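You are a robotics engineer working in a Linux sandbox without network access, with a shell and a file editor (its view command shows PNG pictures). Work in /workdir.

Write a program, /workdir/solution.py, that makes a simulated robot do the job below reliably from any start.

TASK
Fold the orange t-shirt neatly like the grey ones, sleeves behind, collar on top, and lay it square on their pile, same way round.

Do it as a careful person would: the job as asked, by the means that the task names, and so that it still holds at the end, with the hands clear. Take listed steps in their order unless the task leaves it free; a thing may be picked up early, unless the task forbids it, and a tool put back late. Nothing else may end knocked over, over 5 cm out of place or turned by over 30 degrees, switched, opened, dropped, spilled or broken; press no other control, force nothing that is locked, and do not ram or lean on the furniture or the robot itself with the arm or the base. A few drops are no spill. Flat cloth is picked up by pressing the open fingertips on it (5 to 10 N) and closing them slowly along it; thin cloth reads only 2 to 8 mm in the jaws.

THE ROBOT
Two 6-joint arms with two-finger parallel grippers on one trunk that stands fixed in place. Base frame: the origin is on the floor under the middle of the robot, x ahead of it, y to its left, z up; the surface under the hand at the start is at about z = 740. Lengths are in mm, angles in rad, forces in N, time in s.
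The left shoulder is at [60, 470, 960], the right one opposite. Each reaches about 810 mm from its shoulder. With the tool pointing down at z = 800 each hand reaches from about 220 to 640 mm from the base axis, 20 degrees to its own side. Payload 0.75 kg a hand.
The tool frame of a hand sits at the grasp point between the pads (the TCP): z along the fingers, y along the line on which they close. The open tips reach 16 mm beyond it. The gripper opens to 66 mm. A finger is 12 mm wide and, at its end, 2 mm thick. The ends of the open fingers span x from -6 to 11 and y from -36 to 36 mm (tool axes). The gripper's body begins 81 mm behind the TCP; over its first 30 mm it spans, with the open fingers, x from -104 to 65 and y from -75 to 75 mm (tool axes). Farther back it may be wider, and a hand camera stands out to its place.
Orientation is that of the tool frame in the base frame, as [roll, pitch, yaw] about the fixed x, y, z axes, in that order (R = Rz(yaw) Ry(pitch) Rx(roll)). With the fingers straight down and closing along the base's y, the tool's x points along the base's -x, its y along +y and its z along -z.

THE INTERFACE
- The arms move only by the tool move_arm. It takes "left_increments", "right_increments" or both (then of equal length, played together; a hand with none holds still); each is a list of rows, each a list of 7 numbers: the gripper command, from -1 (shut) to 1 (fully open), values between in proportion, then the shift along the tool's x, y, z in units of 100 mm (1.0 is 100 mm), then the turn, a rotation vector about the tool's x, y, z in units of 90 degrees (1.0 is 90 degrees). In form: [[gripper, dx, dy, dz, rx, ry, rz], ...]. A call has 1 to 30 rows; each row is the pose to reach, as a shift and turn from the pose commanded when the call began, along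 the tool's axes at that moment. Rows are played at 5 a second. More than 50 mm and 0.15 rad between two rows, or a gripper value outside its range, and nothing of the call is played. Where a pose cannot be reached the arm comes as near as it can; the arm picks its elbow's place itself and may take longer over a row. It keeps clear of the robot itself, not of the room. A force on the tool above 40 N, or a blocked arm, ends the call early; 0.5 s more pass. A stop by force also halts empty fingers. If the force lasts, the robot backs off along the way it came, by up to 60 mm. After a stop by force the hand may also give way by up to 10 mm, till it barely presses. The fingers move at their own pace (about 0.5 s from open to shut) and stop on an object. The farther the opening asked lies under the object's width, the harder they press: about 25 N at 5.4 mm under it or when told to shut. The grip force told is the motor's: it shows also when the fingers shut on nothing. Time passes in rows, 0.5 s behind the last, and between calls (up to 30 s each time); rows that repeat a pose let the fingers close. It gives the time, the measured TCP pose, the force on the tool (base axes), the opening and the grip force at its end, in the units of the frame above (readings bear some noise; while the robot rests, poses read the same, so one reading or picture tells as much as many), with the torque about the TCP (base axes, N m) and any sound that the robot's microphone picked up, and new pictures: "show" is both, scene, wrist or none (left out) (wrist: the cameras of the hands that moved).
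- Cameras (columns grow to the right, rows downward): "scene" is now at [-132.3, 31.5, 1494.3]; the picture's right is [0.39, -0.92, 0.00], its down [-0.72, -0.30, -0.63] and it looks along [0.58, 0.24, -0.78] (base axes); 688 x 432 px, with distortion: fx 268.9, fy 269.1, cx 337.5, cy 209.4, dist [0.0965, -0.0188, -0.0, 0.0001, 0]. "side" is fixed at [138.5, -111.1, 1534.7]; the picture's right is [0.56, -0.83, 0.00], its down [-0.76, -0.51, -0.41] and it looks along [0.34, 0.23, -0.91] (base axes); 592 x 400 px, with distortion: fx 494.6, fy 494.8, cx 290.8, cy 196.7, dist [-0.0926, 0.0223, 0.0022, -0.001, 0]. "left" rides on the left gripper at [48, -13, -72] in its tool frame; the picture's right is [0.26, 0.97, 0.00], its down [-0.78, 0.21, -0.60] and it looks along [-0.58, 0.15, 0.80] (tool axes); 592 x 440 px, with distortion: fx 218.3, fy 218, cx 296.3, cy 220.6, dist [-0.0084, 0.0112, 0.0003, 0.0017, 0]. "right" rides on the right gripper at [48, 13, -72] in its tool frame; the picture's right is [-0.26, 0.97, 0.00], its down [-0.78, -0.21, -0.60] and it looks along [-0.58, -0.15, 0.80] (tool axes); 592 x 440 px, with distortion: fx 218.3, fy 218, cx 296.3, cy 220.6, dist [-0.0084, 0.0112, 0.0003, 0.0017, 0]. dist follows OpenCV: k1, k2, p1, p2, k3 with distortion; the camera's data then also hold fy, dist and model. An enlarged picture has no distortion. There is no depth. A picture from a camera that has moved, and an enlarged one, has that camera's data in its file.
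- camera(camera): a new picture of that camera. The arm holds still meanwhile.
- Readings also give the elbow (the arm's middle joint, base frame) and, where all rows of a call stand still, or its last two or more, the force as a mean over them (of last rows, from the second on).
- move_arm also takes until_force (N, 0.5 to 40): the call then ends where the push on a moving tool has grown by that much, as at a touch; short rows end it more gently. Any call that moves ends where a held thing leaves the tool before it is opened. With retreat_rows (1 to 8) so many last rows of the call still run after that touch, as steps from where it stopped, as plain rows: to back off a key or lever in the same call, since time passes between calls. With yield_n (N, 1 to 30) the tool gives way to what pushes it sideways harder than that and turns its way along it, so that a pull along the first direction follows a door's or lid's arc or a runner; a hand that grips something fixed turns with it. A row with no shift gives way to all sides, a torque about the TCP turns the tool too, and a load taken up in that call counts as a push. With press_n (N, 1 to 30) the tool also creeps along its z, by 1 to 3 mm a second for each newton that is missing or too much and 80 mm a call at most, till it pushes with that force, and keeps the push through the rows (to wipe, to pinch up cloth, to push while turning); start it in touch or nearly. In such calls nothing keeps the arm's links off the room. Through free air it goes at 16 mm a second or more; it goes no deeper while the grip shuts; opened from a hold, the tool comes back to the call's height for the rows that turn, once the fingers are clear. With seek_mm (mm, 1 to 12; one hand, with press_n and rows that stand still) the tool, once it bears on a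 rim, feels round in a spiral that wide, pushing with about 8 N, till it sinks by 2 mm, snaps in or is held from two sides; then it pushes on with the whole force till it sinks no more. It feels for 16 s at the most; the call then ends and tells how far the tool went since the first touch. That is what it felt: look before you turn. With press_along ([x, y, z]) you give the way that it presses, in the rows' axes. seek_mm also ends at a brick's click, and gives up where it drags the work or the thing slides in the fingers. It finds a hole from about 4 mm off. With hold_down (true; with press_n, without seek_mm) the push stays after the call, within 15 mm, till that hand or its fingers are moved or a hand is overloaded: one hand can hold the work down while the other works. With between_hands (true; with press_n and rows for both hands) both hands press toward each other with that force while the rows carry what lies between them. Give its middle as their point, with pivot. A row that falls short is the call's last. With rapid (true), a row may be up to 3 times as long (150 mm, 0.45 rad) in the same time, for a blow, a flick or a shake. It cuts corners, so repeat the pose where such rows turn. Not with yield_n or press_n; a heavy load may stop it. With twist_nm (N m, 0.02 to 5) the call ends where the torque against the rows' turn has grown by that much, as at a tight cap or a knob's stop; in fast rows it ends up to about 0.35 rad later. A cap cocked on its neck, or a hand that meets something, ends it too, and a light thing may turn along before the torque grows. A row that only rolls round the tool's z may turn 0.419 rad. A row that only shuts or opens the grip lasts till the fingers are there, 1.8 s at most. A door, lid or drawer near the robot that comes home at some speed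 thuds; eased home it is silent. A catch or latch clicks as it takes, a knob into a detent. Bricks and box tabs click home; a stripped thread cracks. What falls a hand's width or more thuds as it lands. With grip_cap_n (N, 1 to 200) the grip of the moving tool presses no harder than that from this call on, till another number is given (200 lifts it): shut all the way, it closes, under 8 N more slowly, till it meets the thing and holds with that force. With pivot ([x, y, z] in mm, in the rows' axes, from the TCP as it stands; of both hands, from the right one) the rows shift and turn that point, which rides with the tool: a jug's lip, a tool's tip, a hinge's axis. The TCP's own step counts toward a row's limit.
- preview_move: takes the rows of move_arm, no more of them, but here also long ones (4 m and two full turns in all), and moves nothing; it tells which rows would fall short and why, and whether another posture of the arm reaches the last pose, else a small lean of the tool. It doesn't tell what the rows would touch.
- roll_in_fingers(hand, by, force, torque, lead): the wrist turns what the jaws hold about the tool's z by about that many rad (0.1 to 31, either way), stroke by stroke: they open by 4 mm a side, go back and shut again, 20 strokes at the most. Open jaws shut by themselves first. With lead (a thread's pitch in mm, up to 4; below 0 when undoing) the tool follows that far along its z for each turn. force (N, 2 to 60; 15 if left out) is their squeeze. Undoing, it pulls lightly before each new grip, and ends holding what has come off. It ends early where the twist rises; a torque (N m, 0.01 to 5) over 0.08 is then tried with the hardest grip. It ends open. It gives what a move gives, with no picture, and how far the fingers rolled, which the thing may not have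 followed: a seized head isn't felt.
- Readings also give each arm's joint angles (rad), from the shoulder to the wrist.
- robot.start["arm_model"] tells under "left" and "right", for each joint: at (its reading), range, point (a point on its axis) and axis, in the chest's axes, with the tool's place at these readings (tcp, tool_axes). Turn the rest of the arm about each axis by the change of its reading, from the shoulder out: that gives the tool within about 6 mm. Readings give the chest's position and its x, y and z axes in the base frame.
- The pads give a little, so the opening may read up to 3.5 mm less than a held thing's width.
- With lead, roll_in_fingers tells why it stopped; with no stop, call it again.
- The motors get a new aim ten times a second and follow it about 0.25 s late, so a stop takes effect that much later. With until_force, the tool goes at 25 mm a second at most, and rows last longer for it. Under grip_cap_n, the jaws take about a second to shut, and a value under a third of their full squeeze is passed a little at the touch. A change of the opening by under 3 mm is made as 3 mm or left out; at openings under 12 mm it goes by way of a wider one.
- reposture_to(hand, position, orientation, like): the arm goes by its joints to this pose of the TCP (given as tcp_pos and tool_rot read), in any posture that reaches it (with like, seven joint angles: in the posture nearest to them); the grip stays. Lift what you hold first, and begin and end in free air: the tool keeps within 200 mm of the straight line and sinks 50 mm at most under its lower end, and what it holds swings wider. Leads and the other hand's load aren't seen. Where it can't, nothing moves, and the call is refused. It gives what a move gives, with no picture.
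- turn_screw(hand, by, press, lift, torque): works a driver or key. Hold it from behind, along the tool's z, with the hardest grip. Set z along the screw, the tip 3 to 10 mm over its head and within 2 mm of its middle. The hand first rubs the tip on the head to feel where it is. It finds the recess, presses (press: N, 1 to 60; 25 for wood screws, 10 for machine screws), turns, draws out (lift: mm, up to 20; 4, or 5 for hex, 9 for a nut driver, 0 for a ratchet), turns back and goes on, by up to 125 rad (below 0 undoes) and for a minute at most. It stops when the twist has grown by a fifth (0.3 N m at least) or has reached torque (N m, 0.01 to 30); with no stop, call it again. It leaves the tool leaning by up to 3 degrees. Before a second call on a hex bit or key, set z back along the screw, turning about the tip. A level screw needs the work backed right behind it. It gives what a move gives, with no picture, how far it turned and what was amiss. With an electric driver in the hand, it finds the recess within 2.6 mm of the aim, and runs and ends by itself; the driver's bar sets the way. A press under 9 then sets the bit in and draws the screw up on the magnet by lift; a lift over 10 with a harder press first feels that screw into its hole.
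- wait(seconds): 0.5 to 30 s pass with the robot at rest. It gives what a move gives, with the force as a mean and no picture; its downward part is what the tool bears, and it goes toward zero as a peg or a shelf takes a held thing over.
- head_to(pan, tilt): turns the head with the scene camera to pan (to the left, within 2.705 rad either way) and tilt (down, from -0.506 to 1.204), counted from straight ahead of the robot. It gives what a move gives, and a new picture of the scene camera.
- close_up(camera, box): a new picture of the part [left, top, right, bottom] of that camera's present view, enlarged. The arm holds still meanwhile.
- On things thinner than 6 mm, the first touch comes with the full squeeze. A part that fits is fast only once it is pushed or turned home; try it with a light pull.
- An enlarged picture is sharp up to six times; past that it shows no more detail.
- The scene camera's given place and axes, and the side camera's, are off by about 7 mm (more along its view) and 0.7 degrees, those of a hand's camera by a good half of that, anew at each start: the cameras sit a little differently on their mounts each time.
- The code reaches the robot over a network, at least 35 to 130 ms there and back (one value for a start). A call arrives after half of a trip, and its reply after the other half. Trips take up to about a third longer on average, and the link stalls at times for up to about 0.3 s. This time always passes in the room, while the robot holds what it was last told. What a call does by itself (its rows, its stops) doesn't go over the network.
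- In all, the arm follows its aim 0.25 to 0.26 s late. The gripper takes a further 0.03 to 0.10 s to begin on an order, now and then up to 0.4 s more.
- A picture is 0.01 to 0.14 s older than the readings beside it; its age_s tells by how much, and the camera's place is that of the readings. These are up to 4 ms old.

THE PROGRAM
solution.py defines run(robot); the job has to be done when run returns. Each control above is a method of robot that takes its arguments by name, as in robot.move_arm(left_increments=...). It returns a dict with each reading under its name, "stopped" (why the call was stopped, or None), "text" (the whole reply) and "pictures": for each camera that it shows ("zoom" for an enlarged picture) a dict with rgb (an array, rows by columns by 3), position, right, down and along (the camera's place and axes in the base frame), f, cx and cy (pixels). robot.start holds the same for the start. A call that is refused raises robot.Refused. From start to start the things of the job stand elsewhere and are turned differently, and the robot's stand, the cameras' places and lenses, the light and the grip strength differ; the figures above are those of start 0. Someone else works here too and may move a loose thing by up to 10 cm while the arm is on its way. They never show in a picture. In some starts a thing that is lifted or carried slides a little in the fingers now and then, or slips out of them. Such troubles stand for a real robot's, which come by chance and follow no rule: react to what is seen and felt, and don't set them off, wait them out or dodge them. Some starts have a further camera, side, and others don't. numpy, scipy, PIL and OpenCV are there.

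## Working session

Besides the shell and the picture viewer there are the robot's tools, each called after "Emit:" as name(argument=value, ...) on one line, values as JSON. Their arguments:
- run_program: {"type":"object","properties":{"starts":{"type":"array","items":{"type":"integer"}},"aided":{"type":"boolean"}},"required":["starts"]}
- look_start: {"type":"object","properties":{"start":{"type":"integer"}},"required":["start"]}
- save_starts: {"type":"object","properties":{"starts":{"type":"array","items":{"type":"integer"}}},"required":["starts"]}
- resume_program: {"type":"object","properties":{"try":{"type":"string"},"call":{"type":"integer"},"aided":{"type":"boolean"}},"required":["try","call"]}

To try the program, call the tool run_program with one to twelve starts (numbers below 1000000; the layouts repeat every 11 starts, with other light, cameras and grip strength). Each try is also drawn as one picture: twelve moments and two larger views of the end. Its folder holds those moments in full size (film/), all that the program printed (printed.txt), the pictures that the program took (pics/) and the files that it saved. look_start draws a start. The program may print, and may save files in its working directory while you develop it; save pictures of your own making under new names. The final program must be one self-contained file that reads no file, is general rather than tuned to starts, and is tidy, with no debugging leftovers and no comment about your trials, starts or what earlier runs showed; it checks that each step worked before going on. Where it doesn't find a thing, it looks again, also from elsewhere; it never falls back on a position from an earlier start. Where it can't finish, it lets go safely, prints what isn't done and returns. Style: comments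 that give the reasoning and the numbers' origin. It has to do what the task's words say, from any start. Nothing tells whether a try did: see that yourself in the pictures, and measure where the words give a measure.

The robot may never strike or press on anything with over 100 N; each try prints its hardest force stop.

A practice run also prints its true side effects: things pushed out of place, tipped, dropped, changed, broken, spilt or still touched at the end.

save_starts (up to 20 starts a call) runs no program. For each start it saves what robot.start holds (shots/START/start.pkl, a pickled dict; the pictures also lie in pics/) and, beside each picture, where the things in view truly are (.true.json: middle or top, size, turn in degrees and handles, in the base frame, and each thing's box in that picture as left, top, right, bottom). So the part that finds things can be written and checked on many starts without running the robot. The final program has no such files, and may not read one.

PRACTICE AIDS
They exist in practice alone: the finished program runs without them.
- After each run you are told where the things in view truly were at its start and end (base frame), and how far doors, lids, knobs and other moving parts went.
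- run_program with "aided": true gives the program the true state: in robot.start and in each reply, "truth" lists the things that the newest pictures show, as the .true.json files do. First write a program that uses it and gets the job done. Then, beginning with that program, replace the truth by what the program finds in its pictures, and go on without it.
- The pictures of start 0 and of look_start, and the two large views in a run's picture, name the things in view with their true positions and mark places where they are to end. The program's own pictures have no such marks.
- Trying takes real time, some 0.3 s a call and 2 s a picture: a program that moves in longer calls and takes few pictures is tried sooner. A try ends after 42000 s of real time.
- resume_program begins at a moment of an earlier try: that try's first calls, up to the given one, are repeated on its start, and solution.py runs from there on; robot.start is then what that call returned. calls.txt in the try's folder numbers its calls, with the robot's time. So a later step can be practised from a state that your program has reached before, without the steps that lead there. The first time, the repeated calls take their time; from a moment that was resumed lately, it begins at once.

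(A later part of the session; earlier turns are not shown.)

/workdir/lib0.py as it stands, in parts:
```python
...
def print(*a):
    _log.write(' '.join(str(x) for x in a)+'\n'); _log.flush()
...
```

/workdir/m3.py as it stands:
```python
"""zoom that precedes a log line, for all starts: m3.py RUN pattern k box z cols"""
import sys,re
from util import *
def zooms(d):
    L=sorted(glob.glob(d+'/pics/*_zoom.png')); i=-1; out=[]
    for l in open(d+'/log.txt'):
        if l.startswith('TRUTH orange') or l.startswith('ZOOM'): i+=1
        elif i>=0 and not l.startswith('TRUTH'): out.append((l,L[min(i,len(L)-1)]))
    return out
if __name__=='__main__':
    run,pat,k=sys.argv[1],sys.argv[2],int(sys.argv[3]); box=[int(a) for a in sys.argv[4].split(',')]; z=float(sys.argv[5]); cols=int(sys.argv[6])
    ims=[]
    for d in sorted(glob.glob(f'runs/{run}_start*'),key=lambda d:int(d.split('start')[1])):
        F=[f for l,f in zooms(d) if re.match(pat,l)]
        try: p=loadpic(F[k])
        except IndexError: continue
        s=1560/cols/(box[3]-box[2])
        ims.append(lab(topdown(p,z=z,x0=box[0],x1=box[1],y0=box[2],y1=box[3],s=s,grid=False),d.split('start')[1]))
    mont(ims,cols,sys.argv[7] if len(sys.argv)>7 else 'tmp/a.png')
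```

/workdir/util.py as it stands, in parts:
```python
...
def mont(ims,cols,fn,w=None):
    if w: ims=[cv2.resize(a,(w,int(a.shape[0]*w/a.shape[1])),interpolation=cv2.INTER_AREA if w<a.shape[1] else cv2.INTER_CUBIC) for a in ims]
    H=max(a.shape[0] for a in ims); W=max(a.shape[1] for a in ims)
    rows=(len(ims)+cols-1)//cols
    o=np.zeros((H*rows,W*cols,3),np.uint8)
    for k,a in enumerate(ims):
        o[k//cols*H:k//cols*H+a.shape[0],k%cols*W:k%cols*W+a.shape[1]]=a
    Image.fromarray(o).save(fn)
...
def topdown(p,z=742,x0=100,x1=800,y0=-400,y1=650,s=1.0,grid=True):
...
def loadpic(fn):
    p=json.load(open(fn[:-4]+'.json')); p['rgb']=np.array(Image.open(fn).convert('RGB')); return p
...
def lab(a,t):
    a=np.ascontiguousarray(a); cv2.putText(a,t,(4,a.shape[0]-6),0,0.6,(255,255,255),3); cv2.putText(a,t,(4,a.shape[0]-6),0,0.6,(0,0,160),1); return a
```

View /workdir/tmp/a.png

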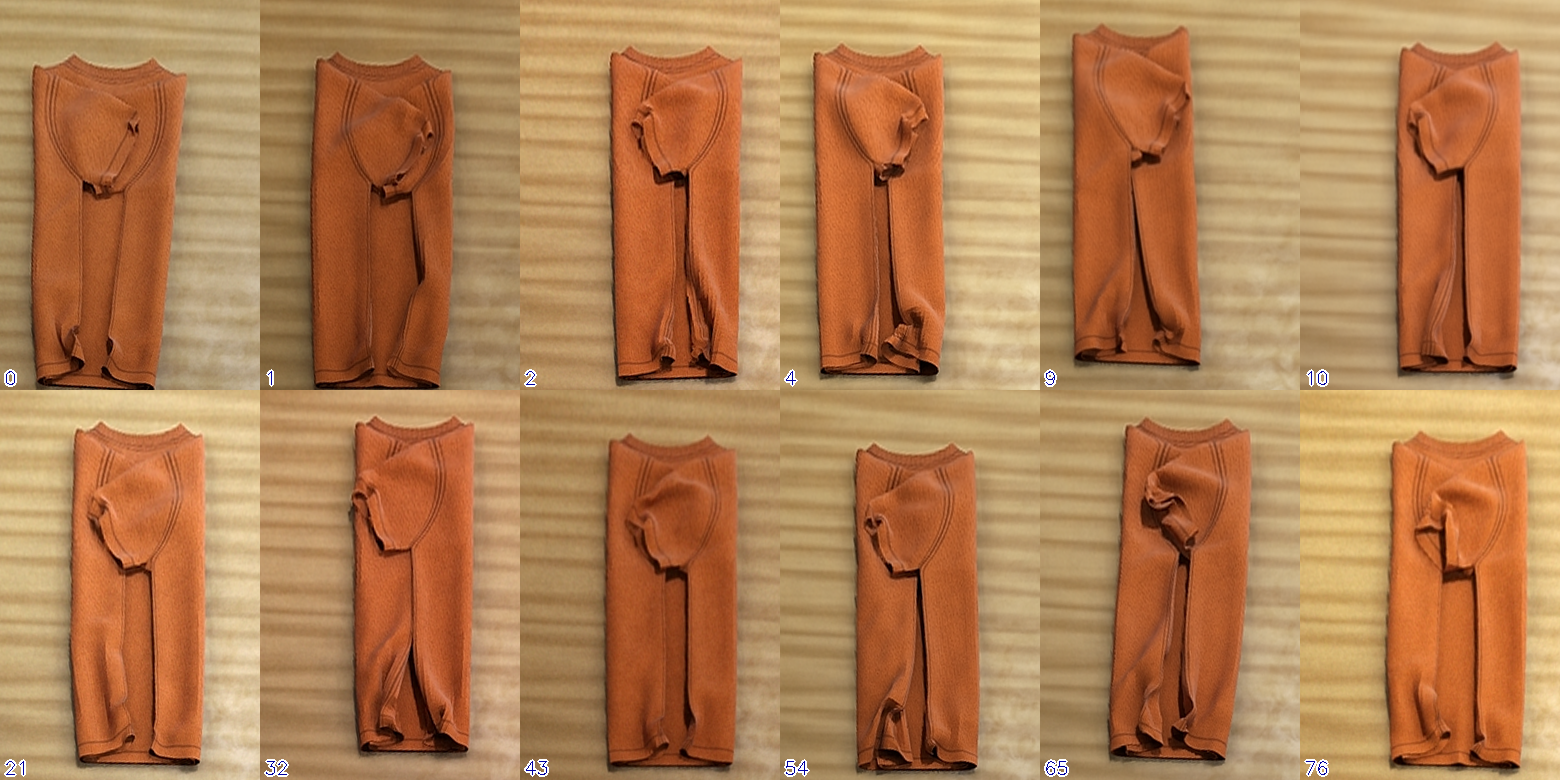

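View /workdir/tmp/b.png

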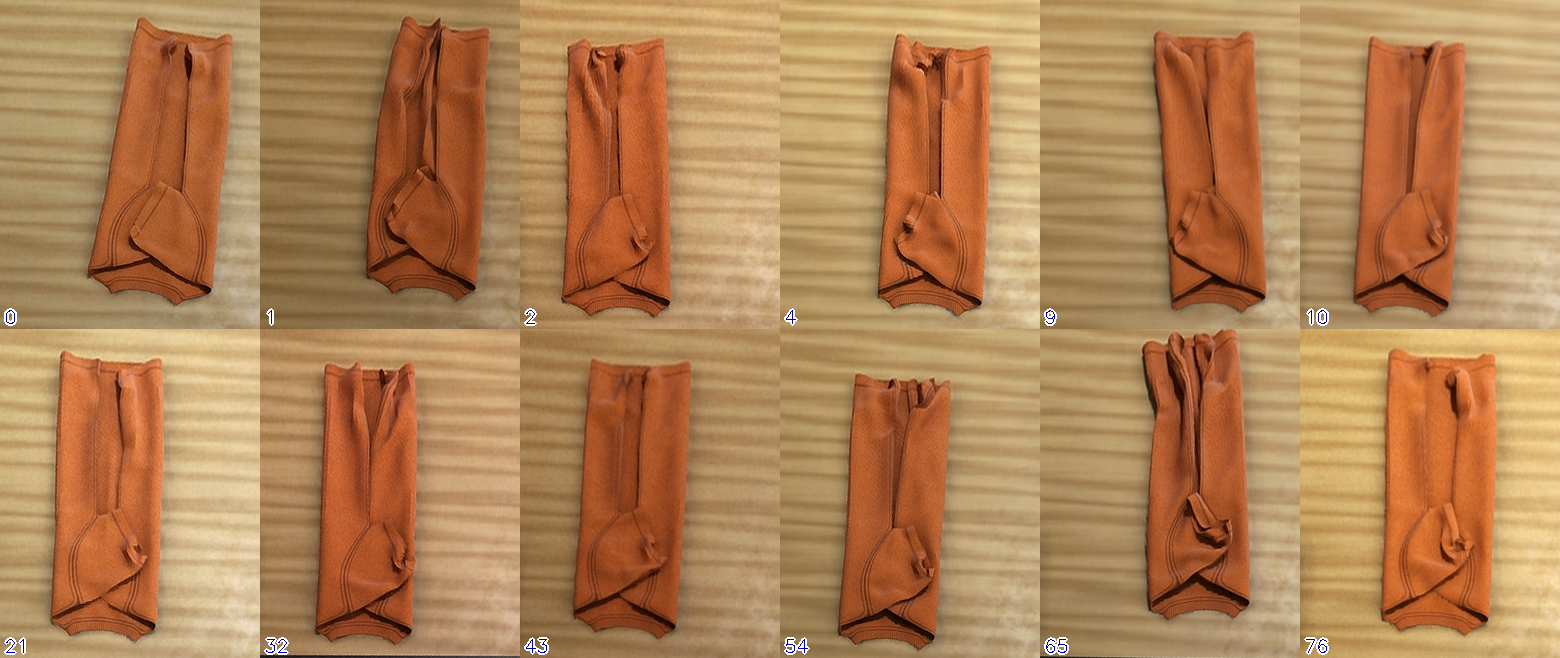

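View /workdir/tmp/c.png

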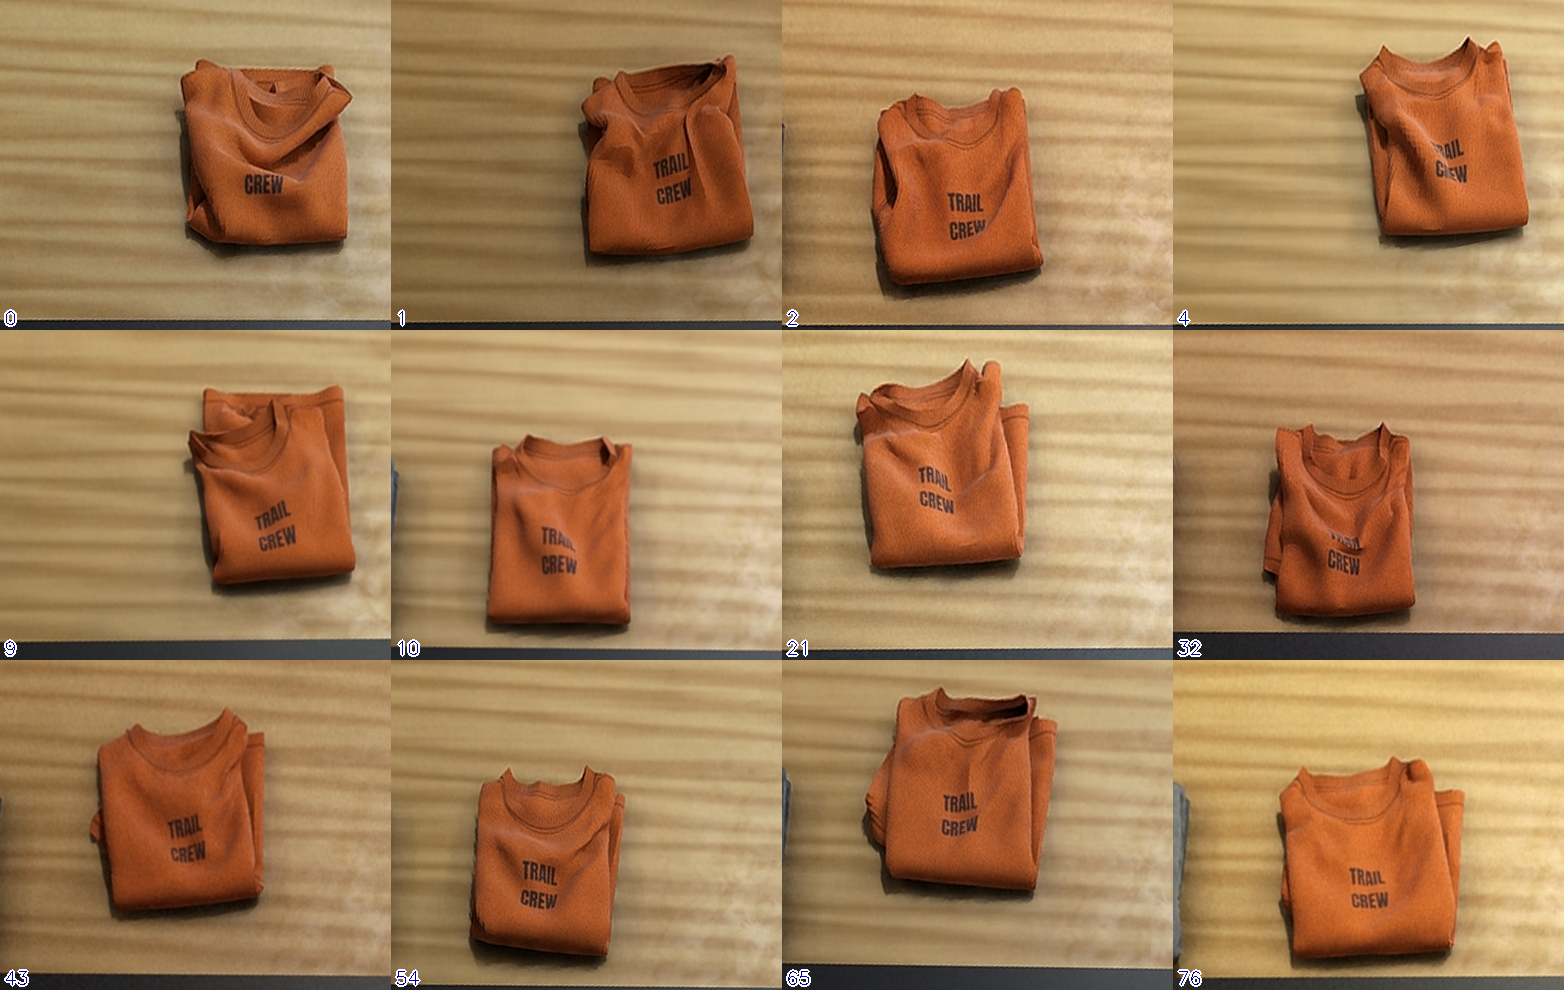

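```bash
cd /workdir; cat > m4.py <<'EOF'
"""per start: the zooms before several log lines. m4.py RUN starts pat:k,pat:k.. box z perrow"""
import sys,re
from util import *
from m3 import zooms
run=sys.argv[1]; box=[int(a) for a in sys.argv[4].split(',')]; z=float(sys.argv[5]); cols=int(sys.argv[6]); ims=[]
s=1560/cols/(box[3]-box[2])
for r in sys.argv[2].split(','):
    d=f'runs/{run}_start{r}'; Zs=zooms(d)
    for q in sys.argv[3].split(','):
        pat,k=q.split(':'); F=[f for l,f in Zs if re.match(pat,l)]
        try: a=topdown(loadpic(F[int(k)]),z=z,x0=box[0],x1=box[1],y0=box[2],y1=box[3],s=s,grid=False)
        except IndexError: a=np.zeros((int((box[1]-box[0])*s),int((box[3]-box[2])*s),3),np.uint8)
        ims.append(lab(a,r+' '+pat))
mont(ims,cols,sys.argv[7] if len(sys.argv)>7 else 'tmp/a.png')
EOF
python3 m4.py 009 10,21,32,43,54,65 packet:-1,X2:0,release:-1,placed:0,placed:-1 190,560,0,560 780 5 tmp/a.png; python3 m4.py 009 76,4,9,1,2,0 packet:-1,X2:0,release:-1,placed:0,placed:-1 190,560,30,590 780 5 tmp/b.png
```

```text
(no output)
```

View /workdir/tmp/a.png

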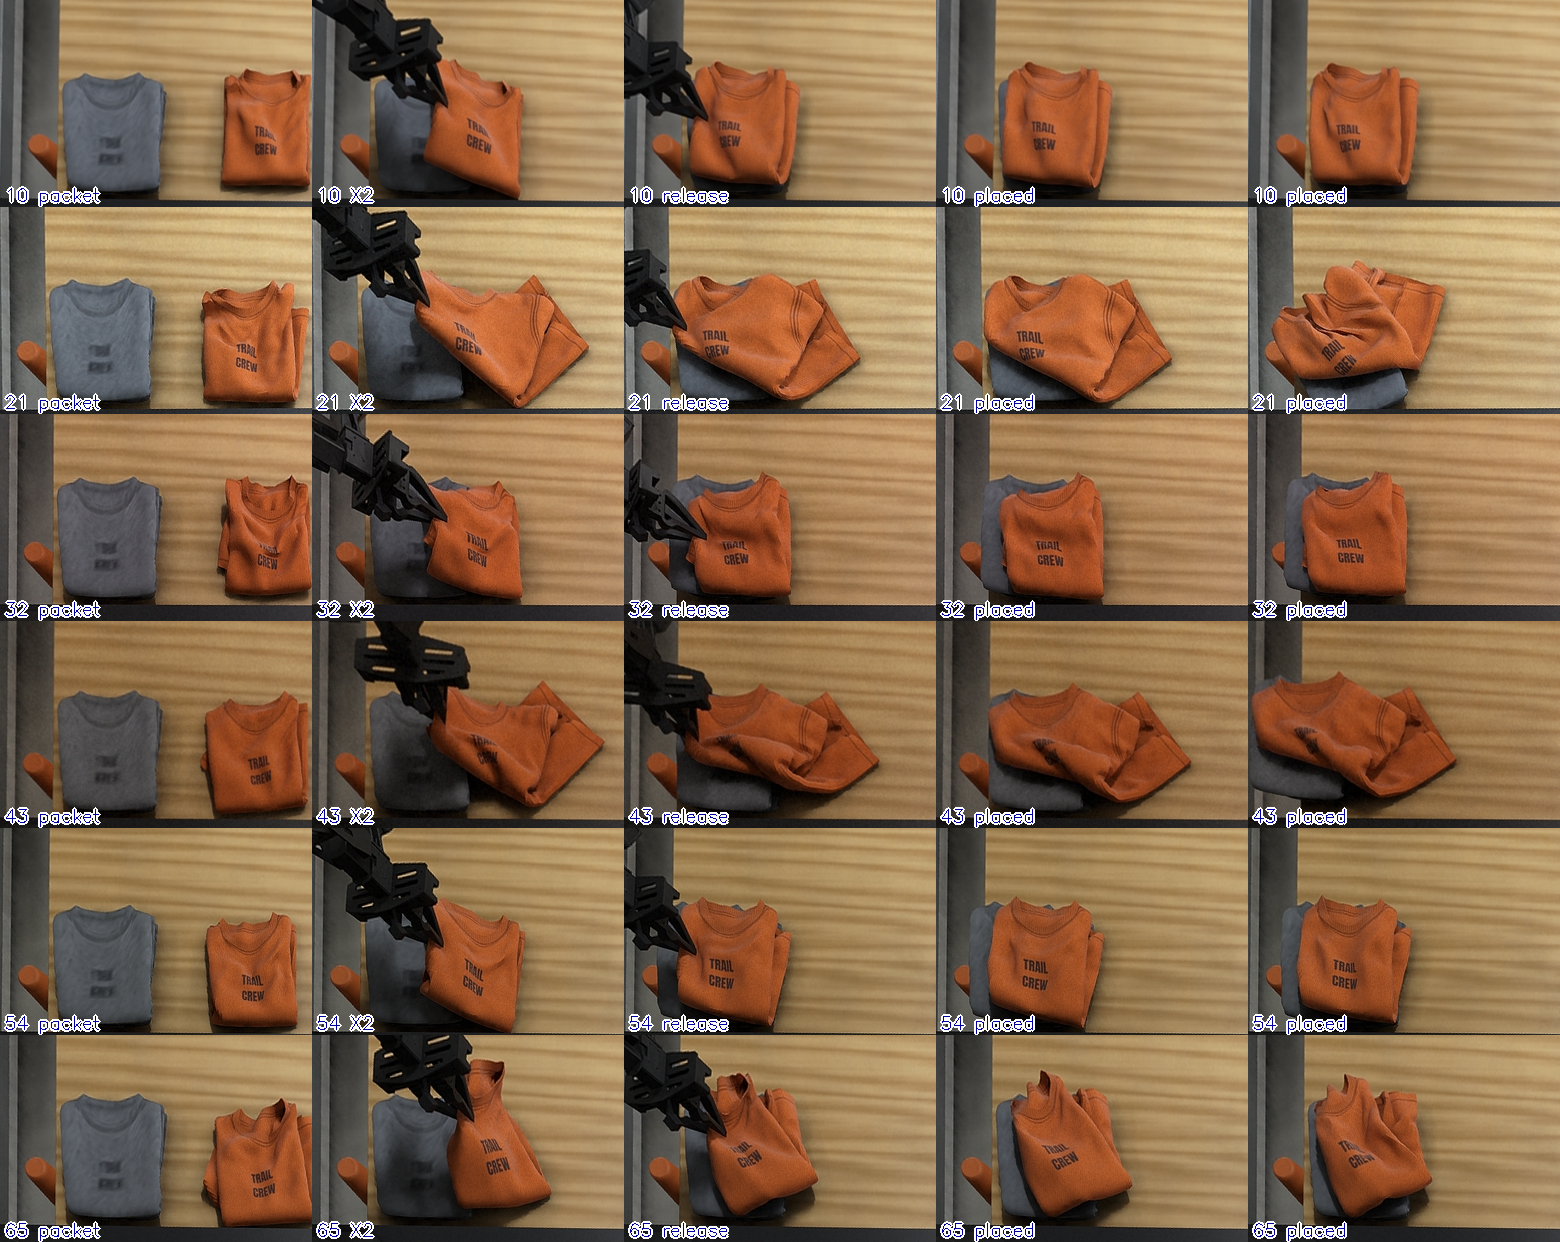

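View /workdir/tmp/b.png

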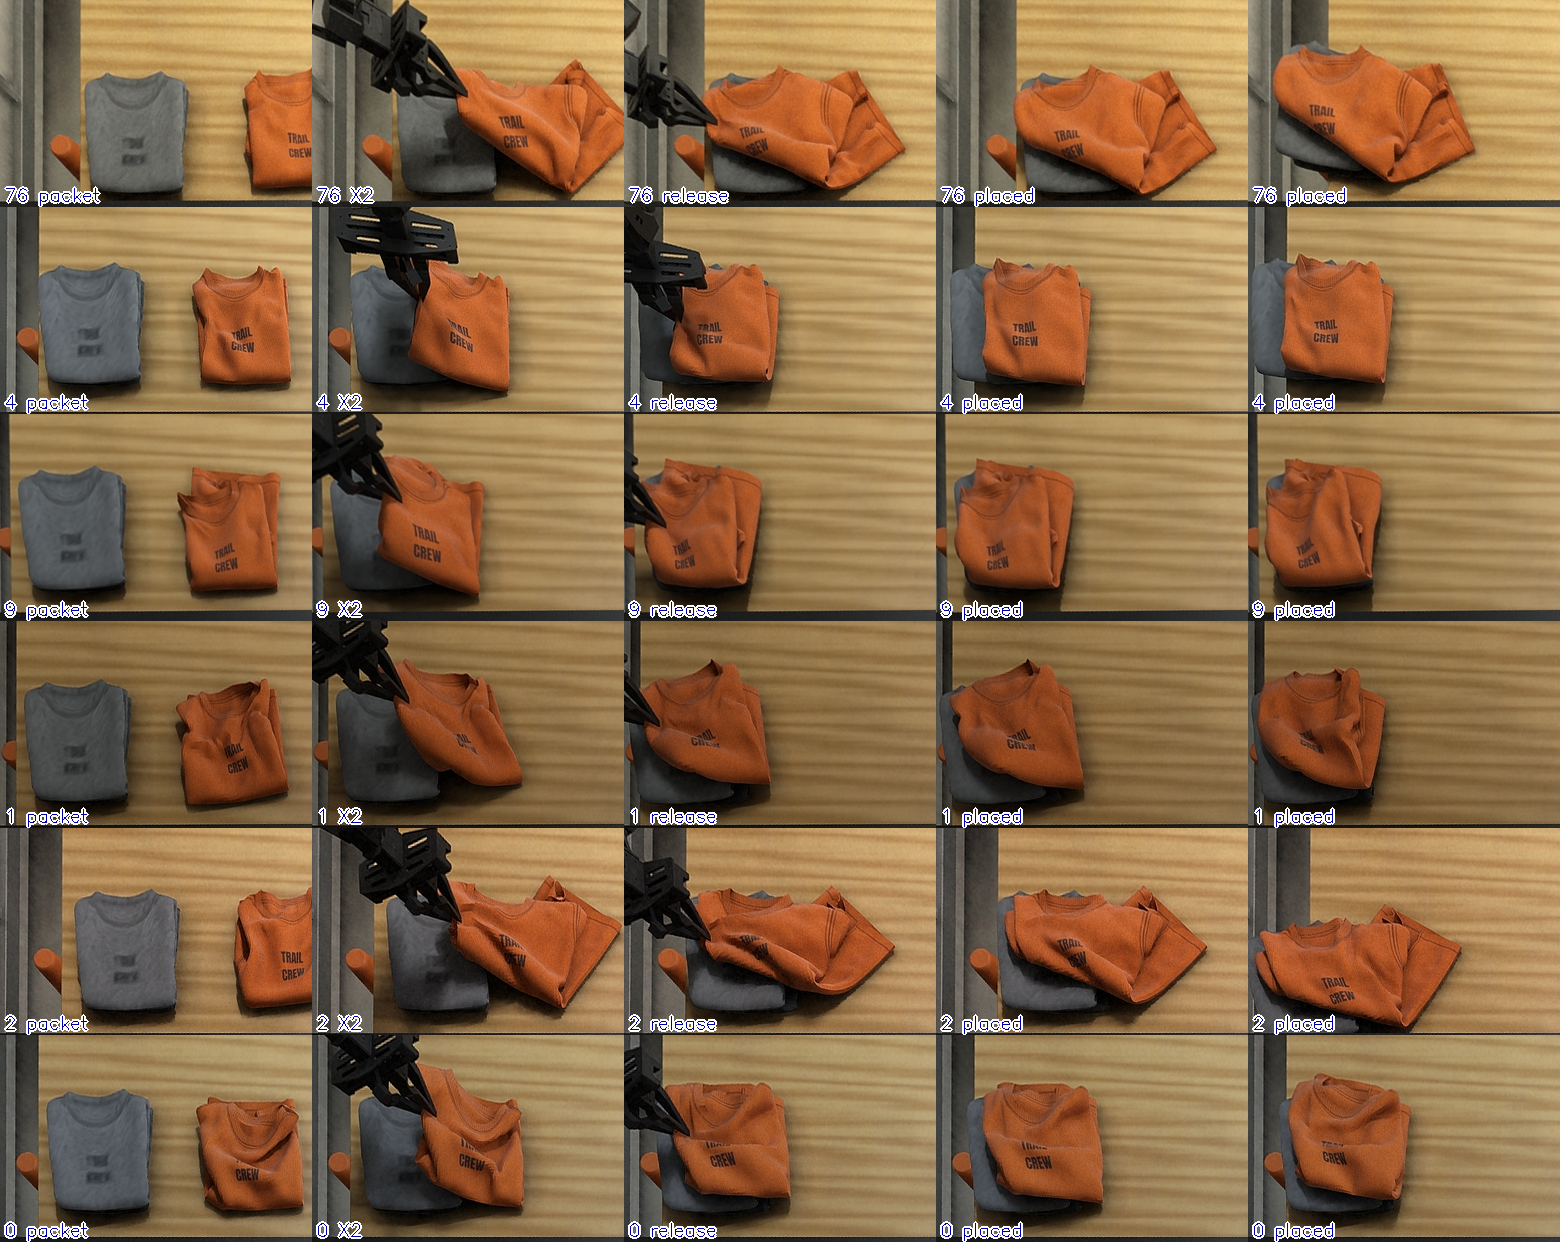

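```bash
cd /workdir; python3 - <<'EOF'
import re,ast
for s in (10,21,32,43,54,65,76,4,9,1,2,0):
    L=open(f'runs/009_start{s}/log.txt').read().split('\n'); print('==',s,L[0])
    i0=[i for i,l in enumerate(L) if l.startswith('packet')][-1]
    seq=[];base=None
    greys=[(i,ast.literal_eval(l[l.index('{'):])) for i,l in enumerate(L) if l.startswith('TRUTH folded')]
    g0={round(g['centre'][2],-1):g for i,g in greys[:2]}
    out=[]
    for i,g in greys:
        if i>i0 and round(g['centre'][2],-1) in g0:
            k=round(g['centre'][2],-1); out.append(('T' if k>760 else 'L')+str([int(a-b) for a,b in zip(g['centre'][:2],g0[k]['centre'])]).replace(' ',''))
    print('  ',' '.join(out))
    for l in L[i0:]:
        if l.startswith(('pinch','X1','X2','   pinched')): print('   ',l[:125])
EOF
```

```text
== 10 {}
   T[0,0] L[0,0] T[0,0] L[0,0] T[0,0] L[0,0] T[0,0] L[0,0] T[0,0] L[0,0] T[0,0] L[0,0] T[0,0] L[0,0]
    pinch    t=148.9 l p=[350.8 138.6 767.2] e=[-1.6  4.1 -8.7] tilt=9 F=[ 0.5 -0.6 -4.1] w=6.4 ff=15.6
       pinched at 1.4293973347234818 41.96723964163723
    X1       t=151.7 l p=[334.5 306.6 841.8] e=[ 0.8 -3.  -1.2] tilt=20 F=[ 5.4 -2.6 -2.9] w=6.4 ff=15.9
    X2       t=154.4 l p=[336.8 416.5 803. ] e=[ 4.3 -5.2  4. ] tilt=21 F=[-0.1 -0.5  0.9] w=6.4 ff=15.6
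== 21 {'direct': 0, 'tF': 0, 'aC': 165, 'aH': 165, 'hX': 75, 'tP': 4}
   T[0,0] L[0,0] T[0,0] L[0,0] T[0,0] L[0,0] T[0,0] L[0,0] T[0,0] L[0,0] T[0,0] L[0,0] T[-32,12] L[-27,18]
    pinch    t=184.8 l p=[337.1 160.9 766.5] e=[-1.1  0.9 -7.9] tilt=10 F=[ 3.3 -2.3 -3.5] w=4.2 ff=32.6
       pinched at 2.1571095042185306 40.233711606981686
    X1       t=187.6 l p=[337.9 309.6 856.7] e=[ 0.6 -3.4 -1.3] tilt=20 F=[ 5.9 -1.8 -2.7] w=4.2 ff=33.0
    X2       t=190.7 l p=[336.2 433.1 801.8] e=[ 1.9 -5.2  2.8] tilt=21 F=[-0.7 -1.4  1.5] w=4.2 ff=33.3
== 32 {'tF': 35, 'bulge': 30, 'fR': 7, 'tE': 40, 'tA': 10}
   T[0,0] L[0,0] T[0,0] L[0,0] T[1,24] L[0,1] T[1,24] L[0,1] T[1,24] L[0,1] T[1,24] L[0,1] T[4,40] L[3,14]
    pinch    t=156.3 l p=[334.9 128.4 768.6] e=[-4.8  4.  -8.4] tilt=9 F=[ 2.  -1.6 -4.5] w=9.2 ff=21.6
       pinched at -2.4863953228780873 42.491452788542986
    X1       t=159.7 l p=[317.6 301.4 842.4] e=[-2.8 -2.8 -0.6] tilt=40 F=[ 4.5 -2.  -4.7] w=8.8 ff=21.1
    X2       t=162.4 l p=[314.2 411.8 800.7] e=[-4.3 -5.1  1.7] tilt=41 F=[-3.1 -4.4  2. ] w=9.0 ff=20.8
== 43 {'direct': 0, 'tF': 35, 'swF': 30, 'aC': 165, 'tE': 0, 'tP': 4, 'sh': -2}
   T[0,0] L[0,0] T[0,0] L[0,0] T[0,13] L[0,1] T[0,13] L[0,1] T[0,13] L[0,1] T[0,13] L[0,1] T[23,103]
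    pinch    t=178.8 l p=[340.7 161.5 770.5] e=[-1.   1.  -5.9] tilt=10 F=[ 2.5 -2.3 -4.6] w=7.1 ff=2.4
       pinched at -0.6521533059574748 42.2074587415136
    X1       t=181.4 l p=[334.9 304.6 840.5] e=[-1.  -1.8 -2.5] tilt=1 F=[ 4.3 -4.2 -2.2] w=7.1 ff=3.2
    X2       t=184.5 l p=[334.5 427.1 798.7] e=[ 0.3 -6.  -0.3] tilt=1 F=[ 2.9 -1.   0.6] w=7.3 ff=3.2
== 54 {'tF': 0, 'swF': 30, 'bulge': 0, 'hX': 45, 'hX2': 20, 'tA': 45}
   T[0,0] L[0,0] T[0,0] L[0,0] T[4,39] L[0,1] T[4,39] L[0,1] T[4,39] L[0,1] L[0,1] T[4,39] T[4,39] L[0,1]
    pinch    t=182.4 l p=[328.  153.4 767.5] e=[-1.1  3.4 -7.8] tilt=9 F=[ 1.6 -0.8 -4.1] w=6.7 ff=28.2
       pinched at 1.5546789192137216 40.529106770386754
    X1       t=185.1 l p=[334.7 307.2 825.9] e=[ 1.4 -4.  -2.1] tilt=20 F=[ 4.6 -2.6 -4.1] w=6.7 ff=28.4
    X2       t=187.8 l p=[335.6 422.3 802. ] e=[ 2.9 -5.4  3. ] tilt=21 F=[-0.7 -1.6  1. ] w=6.7 ff=28.1
== 65 {'direct': 0, 'inS': 14, 'dS': 32, 'tS': 6, 'fR': 14, 'dX': 45, 'hX2': 50, 'fP': 10}
   T[0,0] L[0,0] T[0,0] L[0,0] T[0,0] L[0,0] T[0,0] L[0,0] T[0,0] L[0,0] T[0,0] L[0,0] T[0,0] L[0,0] T[0,1] L[0,1]
    pinch    t=192.9 l p=[342.2 112.9 769.4] e=[-0.2  4.9 -3. ] tilt=10 F=[ 0.6 -1.3 -4.7] w=10.6 ff=24.6
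       pinched at 3.52471040198862 46.029613340157205
    X1       t=195.7 l p=[346.2 265.2 846.1] e=[1.8 0.  3.1] tilt=21 F=[ 4.  -2.2 -3.9] w=10.3 ff=24.5
    X2       t=198.7 l p=[348.1 383.  806.6] e=[ 4.6 -5.   7.6] tilt=21 F=[ 0.6 -0.2  2. ] w=10.3 ff=24.0
== 76 {'inS': 14, 'tS': 6, 'aC': 165, 'aH': 150, 'dX': 30, 'tE': 40, 'hX': 75, 'tP': 4, 'tA': 45}
   T[0,0] L[0,0] T[0,0] L[0,0] T[0,0] L[0,0] T[0,0] L[0,0] T[0,0] L[0,0] T[0,0] L[0,0] T[50,101] L[37,77]
    pinch    t=144.2 l p=[353.8 144.4 768.6] e=[-0.9  4.5 -3.5] tilt=10 F=[ 1.5 -1.  -5. ] w=6.1 ff=7.2
       pinched at 0.49678991261464583 34.625279093183465
    X1       t=147.4 l p=[339.9 305.4 858.7] e=[ 2.1 -1.6  0.7] tilt=41 F=[ 5.2 -0.1 -3.9] w=6.1 ff=7.2
    X2       t=150.5 l p=[332.9 441.  800.4] e=[-0.3 -5.1  1.4] tilt=42 F=[-3.7 -2.3  2. ] w=6.1 ff=7.1
== 4 {'direct': 0, 'bulge': 30, 'zF': 40, 'spR': 8, 'tE': -15}
   T[0,0] L[0,0] T[0,0] L[0,0] T[0,47] L[0,0] T[0,47] L[0,0] T[0,47] L[0,0] L[0,0] T[0,47] T[9,67] L[6,18]
    pinch    t=178.8 l p=[364.1 205.2 770.4] e=[-3.2  2.4 -7.1] tilt=9 F=[ 1.   0.4 -4.8] w=5.7 ff=3.1
       pinched at 2.5600187022509826 37.08451682296673
    X1       t=181.9 l p=[367.5 360.  839.2] e=[ 0.2 -4.  -3.8] tilt=15 F=[ 5.8 -3.4 -2.6] w=5.7 ff=3.2
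    X2       t=184.9 l p=[362.6 478.7 797.4] e=[ 0.5 -6.6 -1.6] tilt=14 F=[ 4.9 -1.7 -0.7] w=5.9 ff=4.0
== 9 {'spS': 6, 'dS': 44, 'swF': 10, 'hX2': 55, 'tP': 4, 'tA': 10}
   T[0,0] L[0,0] T[0,0] L[0,0] T[0,0] L[0,0] T[0,0] L[0,0] T[0,0] L[0,0] T[0,0] L[0,0] T[1,0] L[0,0]
    pinch    t=190.5 l p=[355.9 220.4 775.2] e=[ 5.  -3.2  5.8] tilt=11 F=[ 2.8 -2.  -3.5] w=6.4 ff=16.3
       pinched at 1.9871009489781135 44.63527495995549
    X1       t=193.5 l p=[354.  388.3 850. ] e=[ 4.9 -7.2  7. ] tilt=22 F=[ 4.7 -0.8 -3.7] w=6.4 ff=16.3
    X2       t=196.3 l p=[345.6 496.8 805.2] e=[  4.1 -11.7   6.2] tilt=22 F=[-3.5 -1.4  1.3] w=6.4 ff=16.5
== 1 {'direct': 0, 'zF': 20, 'opF': 40, 'opX': 50, 'swB': 30, 'fP': 10}
   T[0,0] L[0,0] T[0,0] L[0,0] T[-3,36] L[0,4] T[-3,36] L[0,4] T[-3,36] L[0,4] T[-3,36] L[0,4] T[-3,36] L[0,4]
    pinch    t=174.9 l p=[377.1 244.  771.5] e=[-2.7  3.8 -7.4] tilt=9 F=[ 0.1  0.2 -5.4] w=6.1 ff=7.2
       pinched at -2.11040989691562 32.12910134524791
    X1       t=177.7 l p=[377.1 389.  840.6] e=[ 1.8 -2.2 -2.4] tilt=20 F=[ 5.3 -1.3 -2.7] w=6.1 ff=6.5
    X2       t=180.9 l p=[368.6 520.7 798.7] e=[-0.4 -5.8 -0.3] tilt=21 F=[-4.  -2.2  1.3] w=6.1 ff=6.0
== 2 {'tF': 35, 'opF': 40, 'swF': 5, 'aC': 165, 'swX': 28, 'sh': -2}
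   T[0,0] L[0,0] T[0,0] L[0,0] T[-1,27] L[-1,3] T[-1,27] L[-1,3] T[-1,27] L[-1,3] T[-1,27] L[-1,3] T[-62,133]
    pinch    t=140.9 l p=[367.4 135.1 766.9] e=[-1.6  2.5 -7.9] tilt=10 F=[ 1.5 -1.3 -3.5] w=5.9 ff=24.5
       pinched at 1.6261162489372978 38.241562132675114
    X1       t=143.7 l p=[357.4 290.2 841.1] e=[ 1.2 -4.2 -1.9] tilt=20 F=[ 4.7 -2.7 -3.6] w=5.9 ff=24.5
    X2       t=146.6 l p=[355.3 414.5 801.8] e=[ 3.8 -5.8  2.8] tilt=21 F=[ 0.8 -2.   1.7] w=5.9 ff=24.3
== 0 {'direct': 0, 'tF': 0, 'opF': 16, 'swF': 28, 'opX': 20, 'swX': 25, 'tP': 4}
   T[0,0] L[0,0] T[0,0] L[0,0] T[-3,28] L[-1,7] T[-3,28] L[-1,7] T[-3,28] L[-1,7] T[-3,28] L[-1,7] T[-2,28] L[-1,7]
    pinch    t=141.9 l p=[369.7 189.5 766.1] e=[-1.4  1.3 -7.3] tilt=10 F=[ 1.9 -1.3 -4.1] w=6.4 ff=18.2
       pinched at 1.358085142216747 36.99358365893174
    X1       t=144.7 l p=[372.4 338.7 838.4] e=[ 0.7 -2.4 -4.6] tilt=20 F=[ 5.6 -1.6 -4. ] w=6.2 ff=18.0
    X2       t=147.5 l p=[365.9 462.2 799.1] e=[-1.  -6.6  0.1] tilt=21 F=[-3.9 -2.9  0.9] w=6.4 ff=18.6
```

```bash
cd /workdir; ls runs/009_start*/pics/*side.png | awk -F/ '{print $2}' | uniq -c; grep -h CUT runs/009_start{65,76,9}/log.txt | cut -c1-520; grep -B6 -A3 CUT runs/009_start9/log.txt | cut -c1-140
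```

```text
      6 009_start0
      6 009_start1
      6 009_start10
      6 009_start2
      6 009_start21
      6 009_start32
      6 009_start4
      6 009_start43
      6 009_start54
      6 009_start65
      6 009_start76
      6 009_start9
CUT None ['t: 72.2', 'right hand out of reach, approached as far as the arm can: row 4 (row 4: joint 2 at its end (1 is at the shoulder); short by 7.0 mm and 0.0 rad)', "left joints allow a turn about the tool's z of: [2.618, -3.316]", "right joints allow a turn about the tool's z of: [2.618, -3.491]", 'head pan, tilt: [0.202, 0.951]']
CUT None ['t: 66.7', 'right hand out of reach, approached as far as the arm can: row 4 (row 4: joint 2 at its end (1 is at the shoulder); short by 5.0 mm and 0.0 rad)', "left joints allow a turn about the tool's z of: [1.396, -4.712]", "right joints allow a turn about the tool's z of: [2.618, -3.491]", 'head pan, tilt: [0.199, 0.949]']
CUT None ['t: 59.2', 'left hand out of reach, approached as far as the arm can: row 8 (row 8: the arm would meet the other arm; short by 25.0 mm and 0.0 rad)', "left joints allow a turn about the tool's z of: [3.316, -2.793]", "right joints allow a turn about the tool's z of: [2.618, -3.316]", 'head pan, tilt: [0.199, 0.951]']
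CUT None ['t: 108.2', "left joints allow a turn about the tool's z of: [3.491, -2.443]", "right joints allow a turn about the tool's z of: [3.84, -2.094]", 'head pan, tilt: [0.199, 0.951]']
CUT None ['t: 157.8', "left joints allow a turn about the tool's z of: [2.094, -3.84]", "right joints allow a turn about the tool's z of: [4.014, -1.92]", 'head pan, tilt: [0.199, 0.951]']
drag     t=44.5 r p=[ 599.7 -252.3  746.4] e=[-19.1   9.1 -12.6] tilt=1 F=[ 4.8  2.3 -3. ] w=3.8 ff=6.0
drag     t=44.5 l p=[ 323.8 -172.8  754.7] e=[-6.5  0.8 -4.3] tilt=30 F=[-5.3 11.4  1.8] w=2.4 ff=21.2
arc      t=47.4 r p=[595.9  -4.5 761. ] e=[-23.    6.2  -2. ] tilt=42 F=[-7.5 -6.8  2.6] w=3.8 ff=6.0
arc      t=47.4 l p=[317.2 -76.5 746.5] e=[-13.1   2.  -12.5] tilt=9 F=[  4.6 -10.8   1.7] w=2.4 ff=21.1
release  t=59.2 l p=[316.  -58.1 840.1] e=[-12.2  -3.7 -78.9] tilt=8 F=[ 1.4 -0.4 -4. ] w=22.2 ff=0.1
release  t=59.2 r p=[571.3  -4.6 862.5] e=[-11.4  15.1 -42.7] tilt=42 F=[ 9.2  7.8 -2.2] w=21.8 ff=0.0
CUT None ['t: 59.2', 'left hand out of reach, approached as far as the arm can: row 8 (row 8: the arm would meet the other arm; short by 25.
park     t=62.8 l p=[323.6 536.9 995.5] e=[-6.4 -3.1 -4.5] tilt=3 F=[-3.6 -0.8 -2. ] w=66.0 ff=0.0
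park     t=62.8 r p=[ 328.3 -436.7 1005.9] e=[-1.7  3.3  5.9] tilt=2 F=[5.2 0.2 0.4] w=66.0 ff=0.0
TRUTH orange t-sh {'centre': [501.0, 8.0, 745.0], 'corners': [[269.0, 129.0, 742.0], [278.0, -124.0, 742.0], [719.0, -81.0, 743.0], [616.0, 
--
turn     t=106.4 r p=[ 491.  -151.   744.6] e=[ 0.3 13.4 21. ] tilt=17 F=[-7.4 -2.9 11. ] w=0.0 ff=16.1
TRUTH orange t-sh {'centre': [495.0, -1.0, 748.0], 'corners': [[407.0, -207.0, 745.0], [563.0, -231.0, 742.0], [586.0, 187.0, 742.0], [443.0
TRUTH folded grey {'centre': [361.0, 460.0, 771.0], 'yaw': -86.0}
TRUTH folded grey {'centre': [374.0, 466.0, 750.0], 'yaw': -89.0}
turn     t=108.2 l p=[448.4  81.5 747.7] e=[27.2 -4.5 31.6] tilt=19 F=[ 6.7 -1.1 13.9] w=0.0 ff=16.7
turn     t=108.2 r p=[ 559.6 -139.   744.2] e=[ 2.3  7.1 21. ] tilt=17 F=[-8.1 -4.5  8.9] w=0.0 ff=16.3
CUT None ['t: 108.2', "left joints allow a turn about the tool's z of: [3.491, -2.443]", "right joints allow a turn about the tool's z of: [
trim     t=109.4 l p=[447.1  80.7 747.7] e=[-1.3 -0.8 -2.8] tilt=19 F=[ 5.9 -1.2 10.4] w=0.0 ff=16.7
turn     t=111.3 l p=[391.7  35.4 746.5] e=[-9.2  2.6 -3.1] tilt=14 F=[-0.7  5.7 11.4] w=0.0 ff=16.4
turn     t=111.3 r p=[612.8 -96.1 743.7] e=[ 4.4 -5.7  0.1] tilt=22 F=[2.2 0.7 5. ] w=0.0 ff=16.5
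--
lay      t=145.7 r p=[ 450.2 -104.4  760.8] e=[-4.4 -3.8 -8.2] tilt=29 F=[-8.8 -3.7  1.6] w=4.3 ff=20.7
TRUTH orange t-sh {'centre': [381.0, -48.0, 754.0], 'corners': [[290.0, 29.0, 755.0], [300.0, -134.0, 750.0], [503.0, -124.0, 743.0], [506.0
TRUTH folded grey {'centre': [361.0, 460.0, 771.0], 'yaw': -86.0}
TRUTH folded grey {'centre': [374.0, 466.0, 750.0], 'yaw': -89.0}
release  t=157.8 l p=[461.6  79.  887.5] e=[-21.5  -4.4 -33.5] tilt=30 F=[ 0.9 -1.3 -3.3] w=25.8 ff=0.0
release  t=157.8 r p=[ 486.7 -128.   899.7] e=[ -1.8  -3.4 -21.3] tilt=30 F=[-1.4 -0.3 -3.4] w=26.3 ff=0.1
CUT None ['t: 157.8', "left joints allow a turn about the tool's z of: [2.094, -3.84]", "right joints allow a turn about the tool's z of: [4
park     t=160.9 l p=[ 330.6  537.4 1001.2] e=[ 0.6 -2.6  1.2] tilt=2 F=[ 3.7  0.3 -0.4] w=66.0 ff=0.0
park     t=160.9 r p=[ 330.9 -439.3 1007.7] e=[0.9 0.7 7.7] tilt=2 F=[4.3 0.6 1.4] w=66.0 ff=0.0
TRUTH orange t-sh {'centre': [380.0, -46.0, 755.0], 'corners': [[287.0, 30.0, 751.0], [296.0, -133.0, 759.0], [504.0, -123.0, 744.0], [506.0
```

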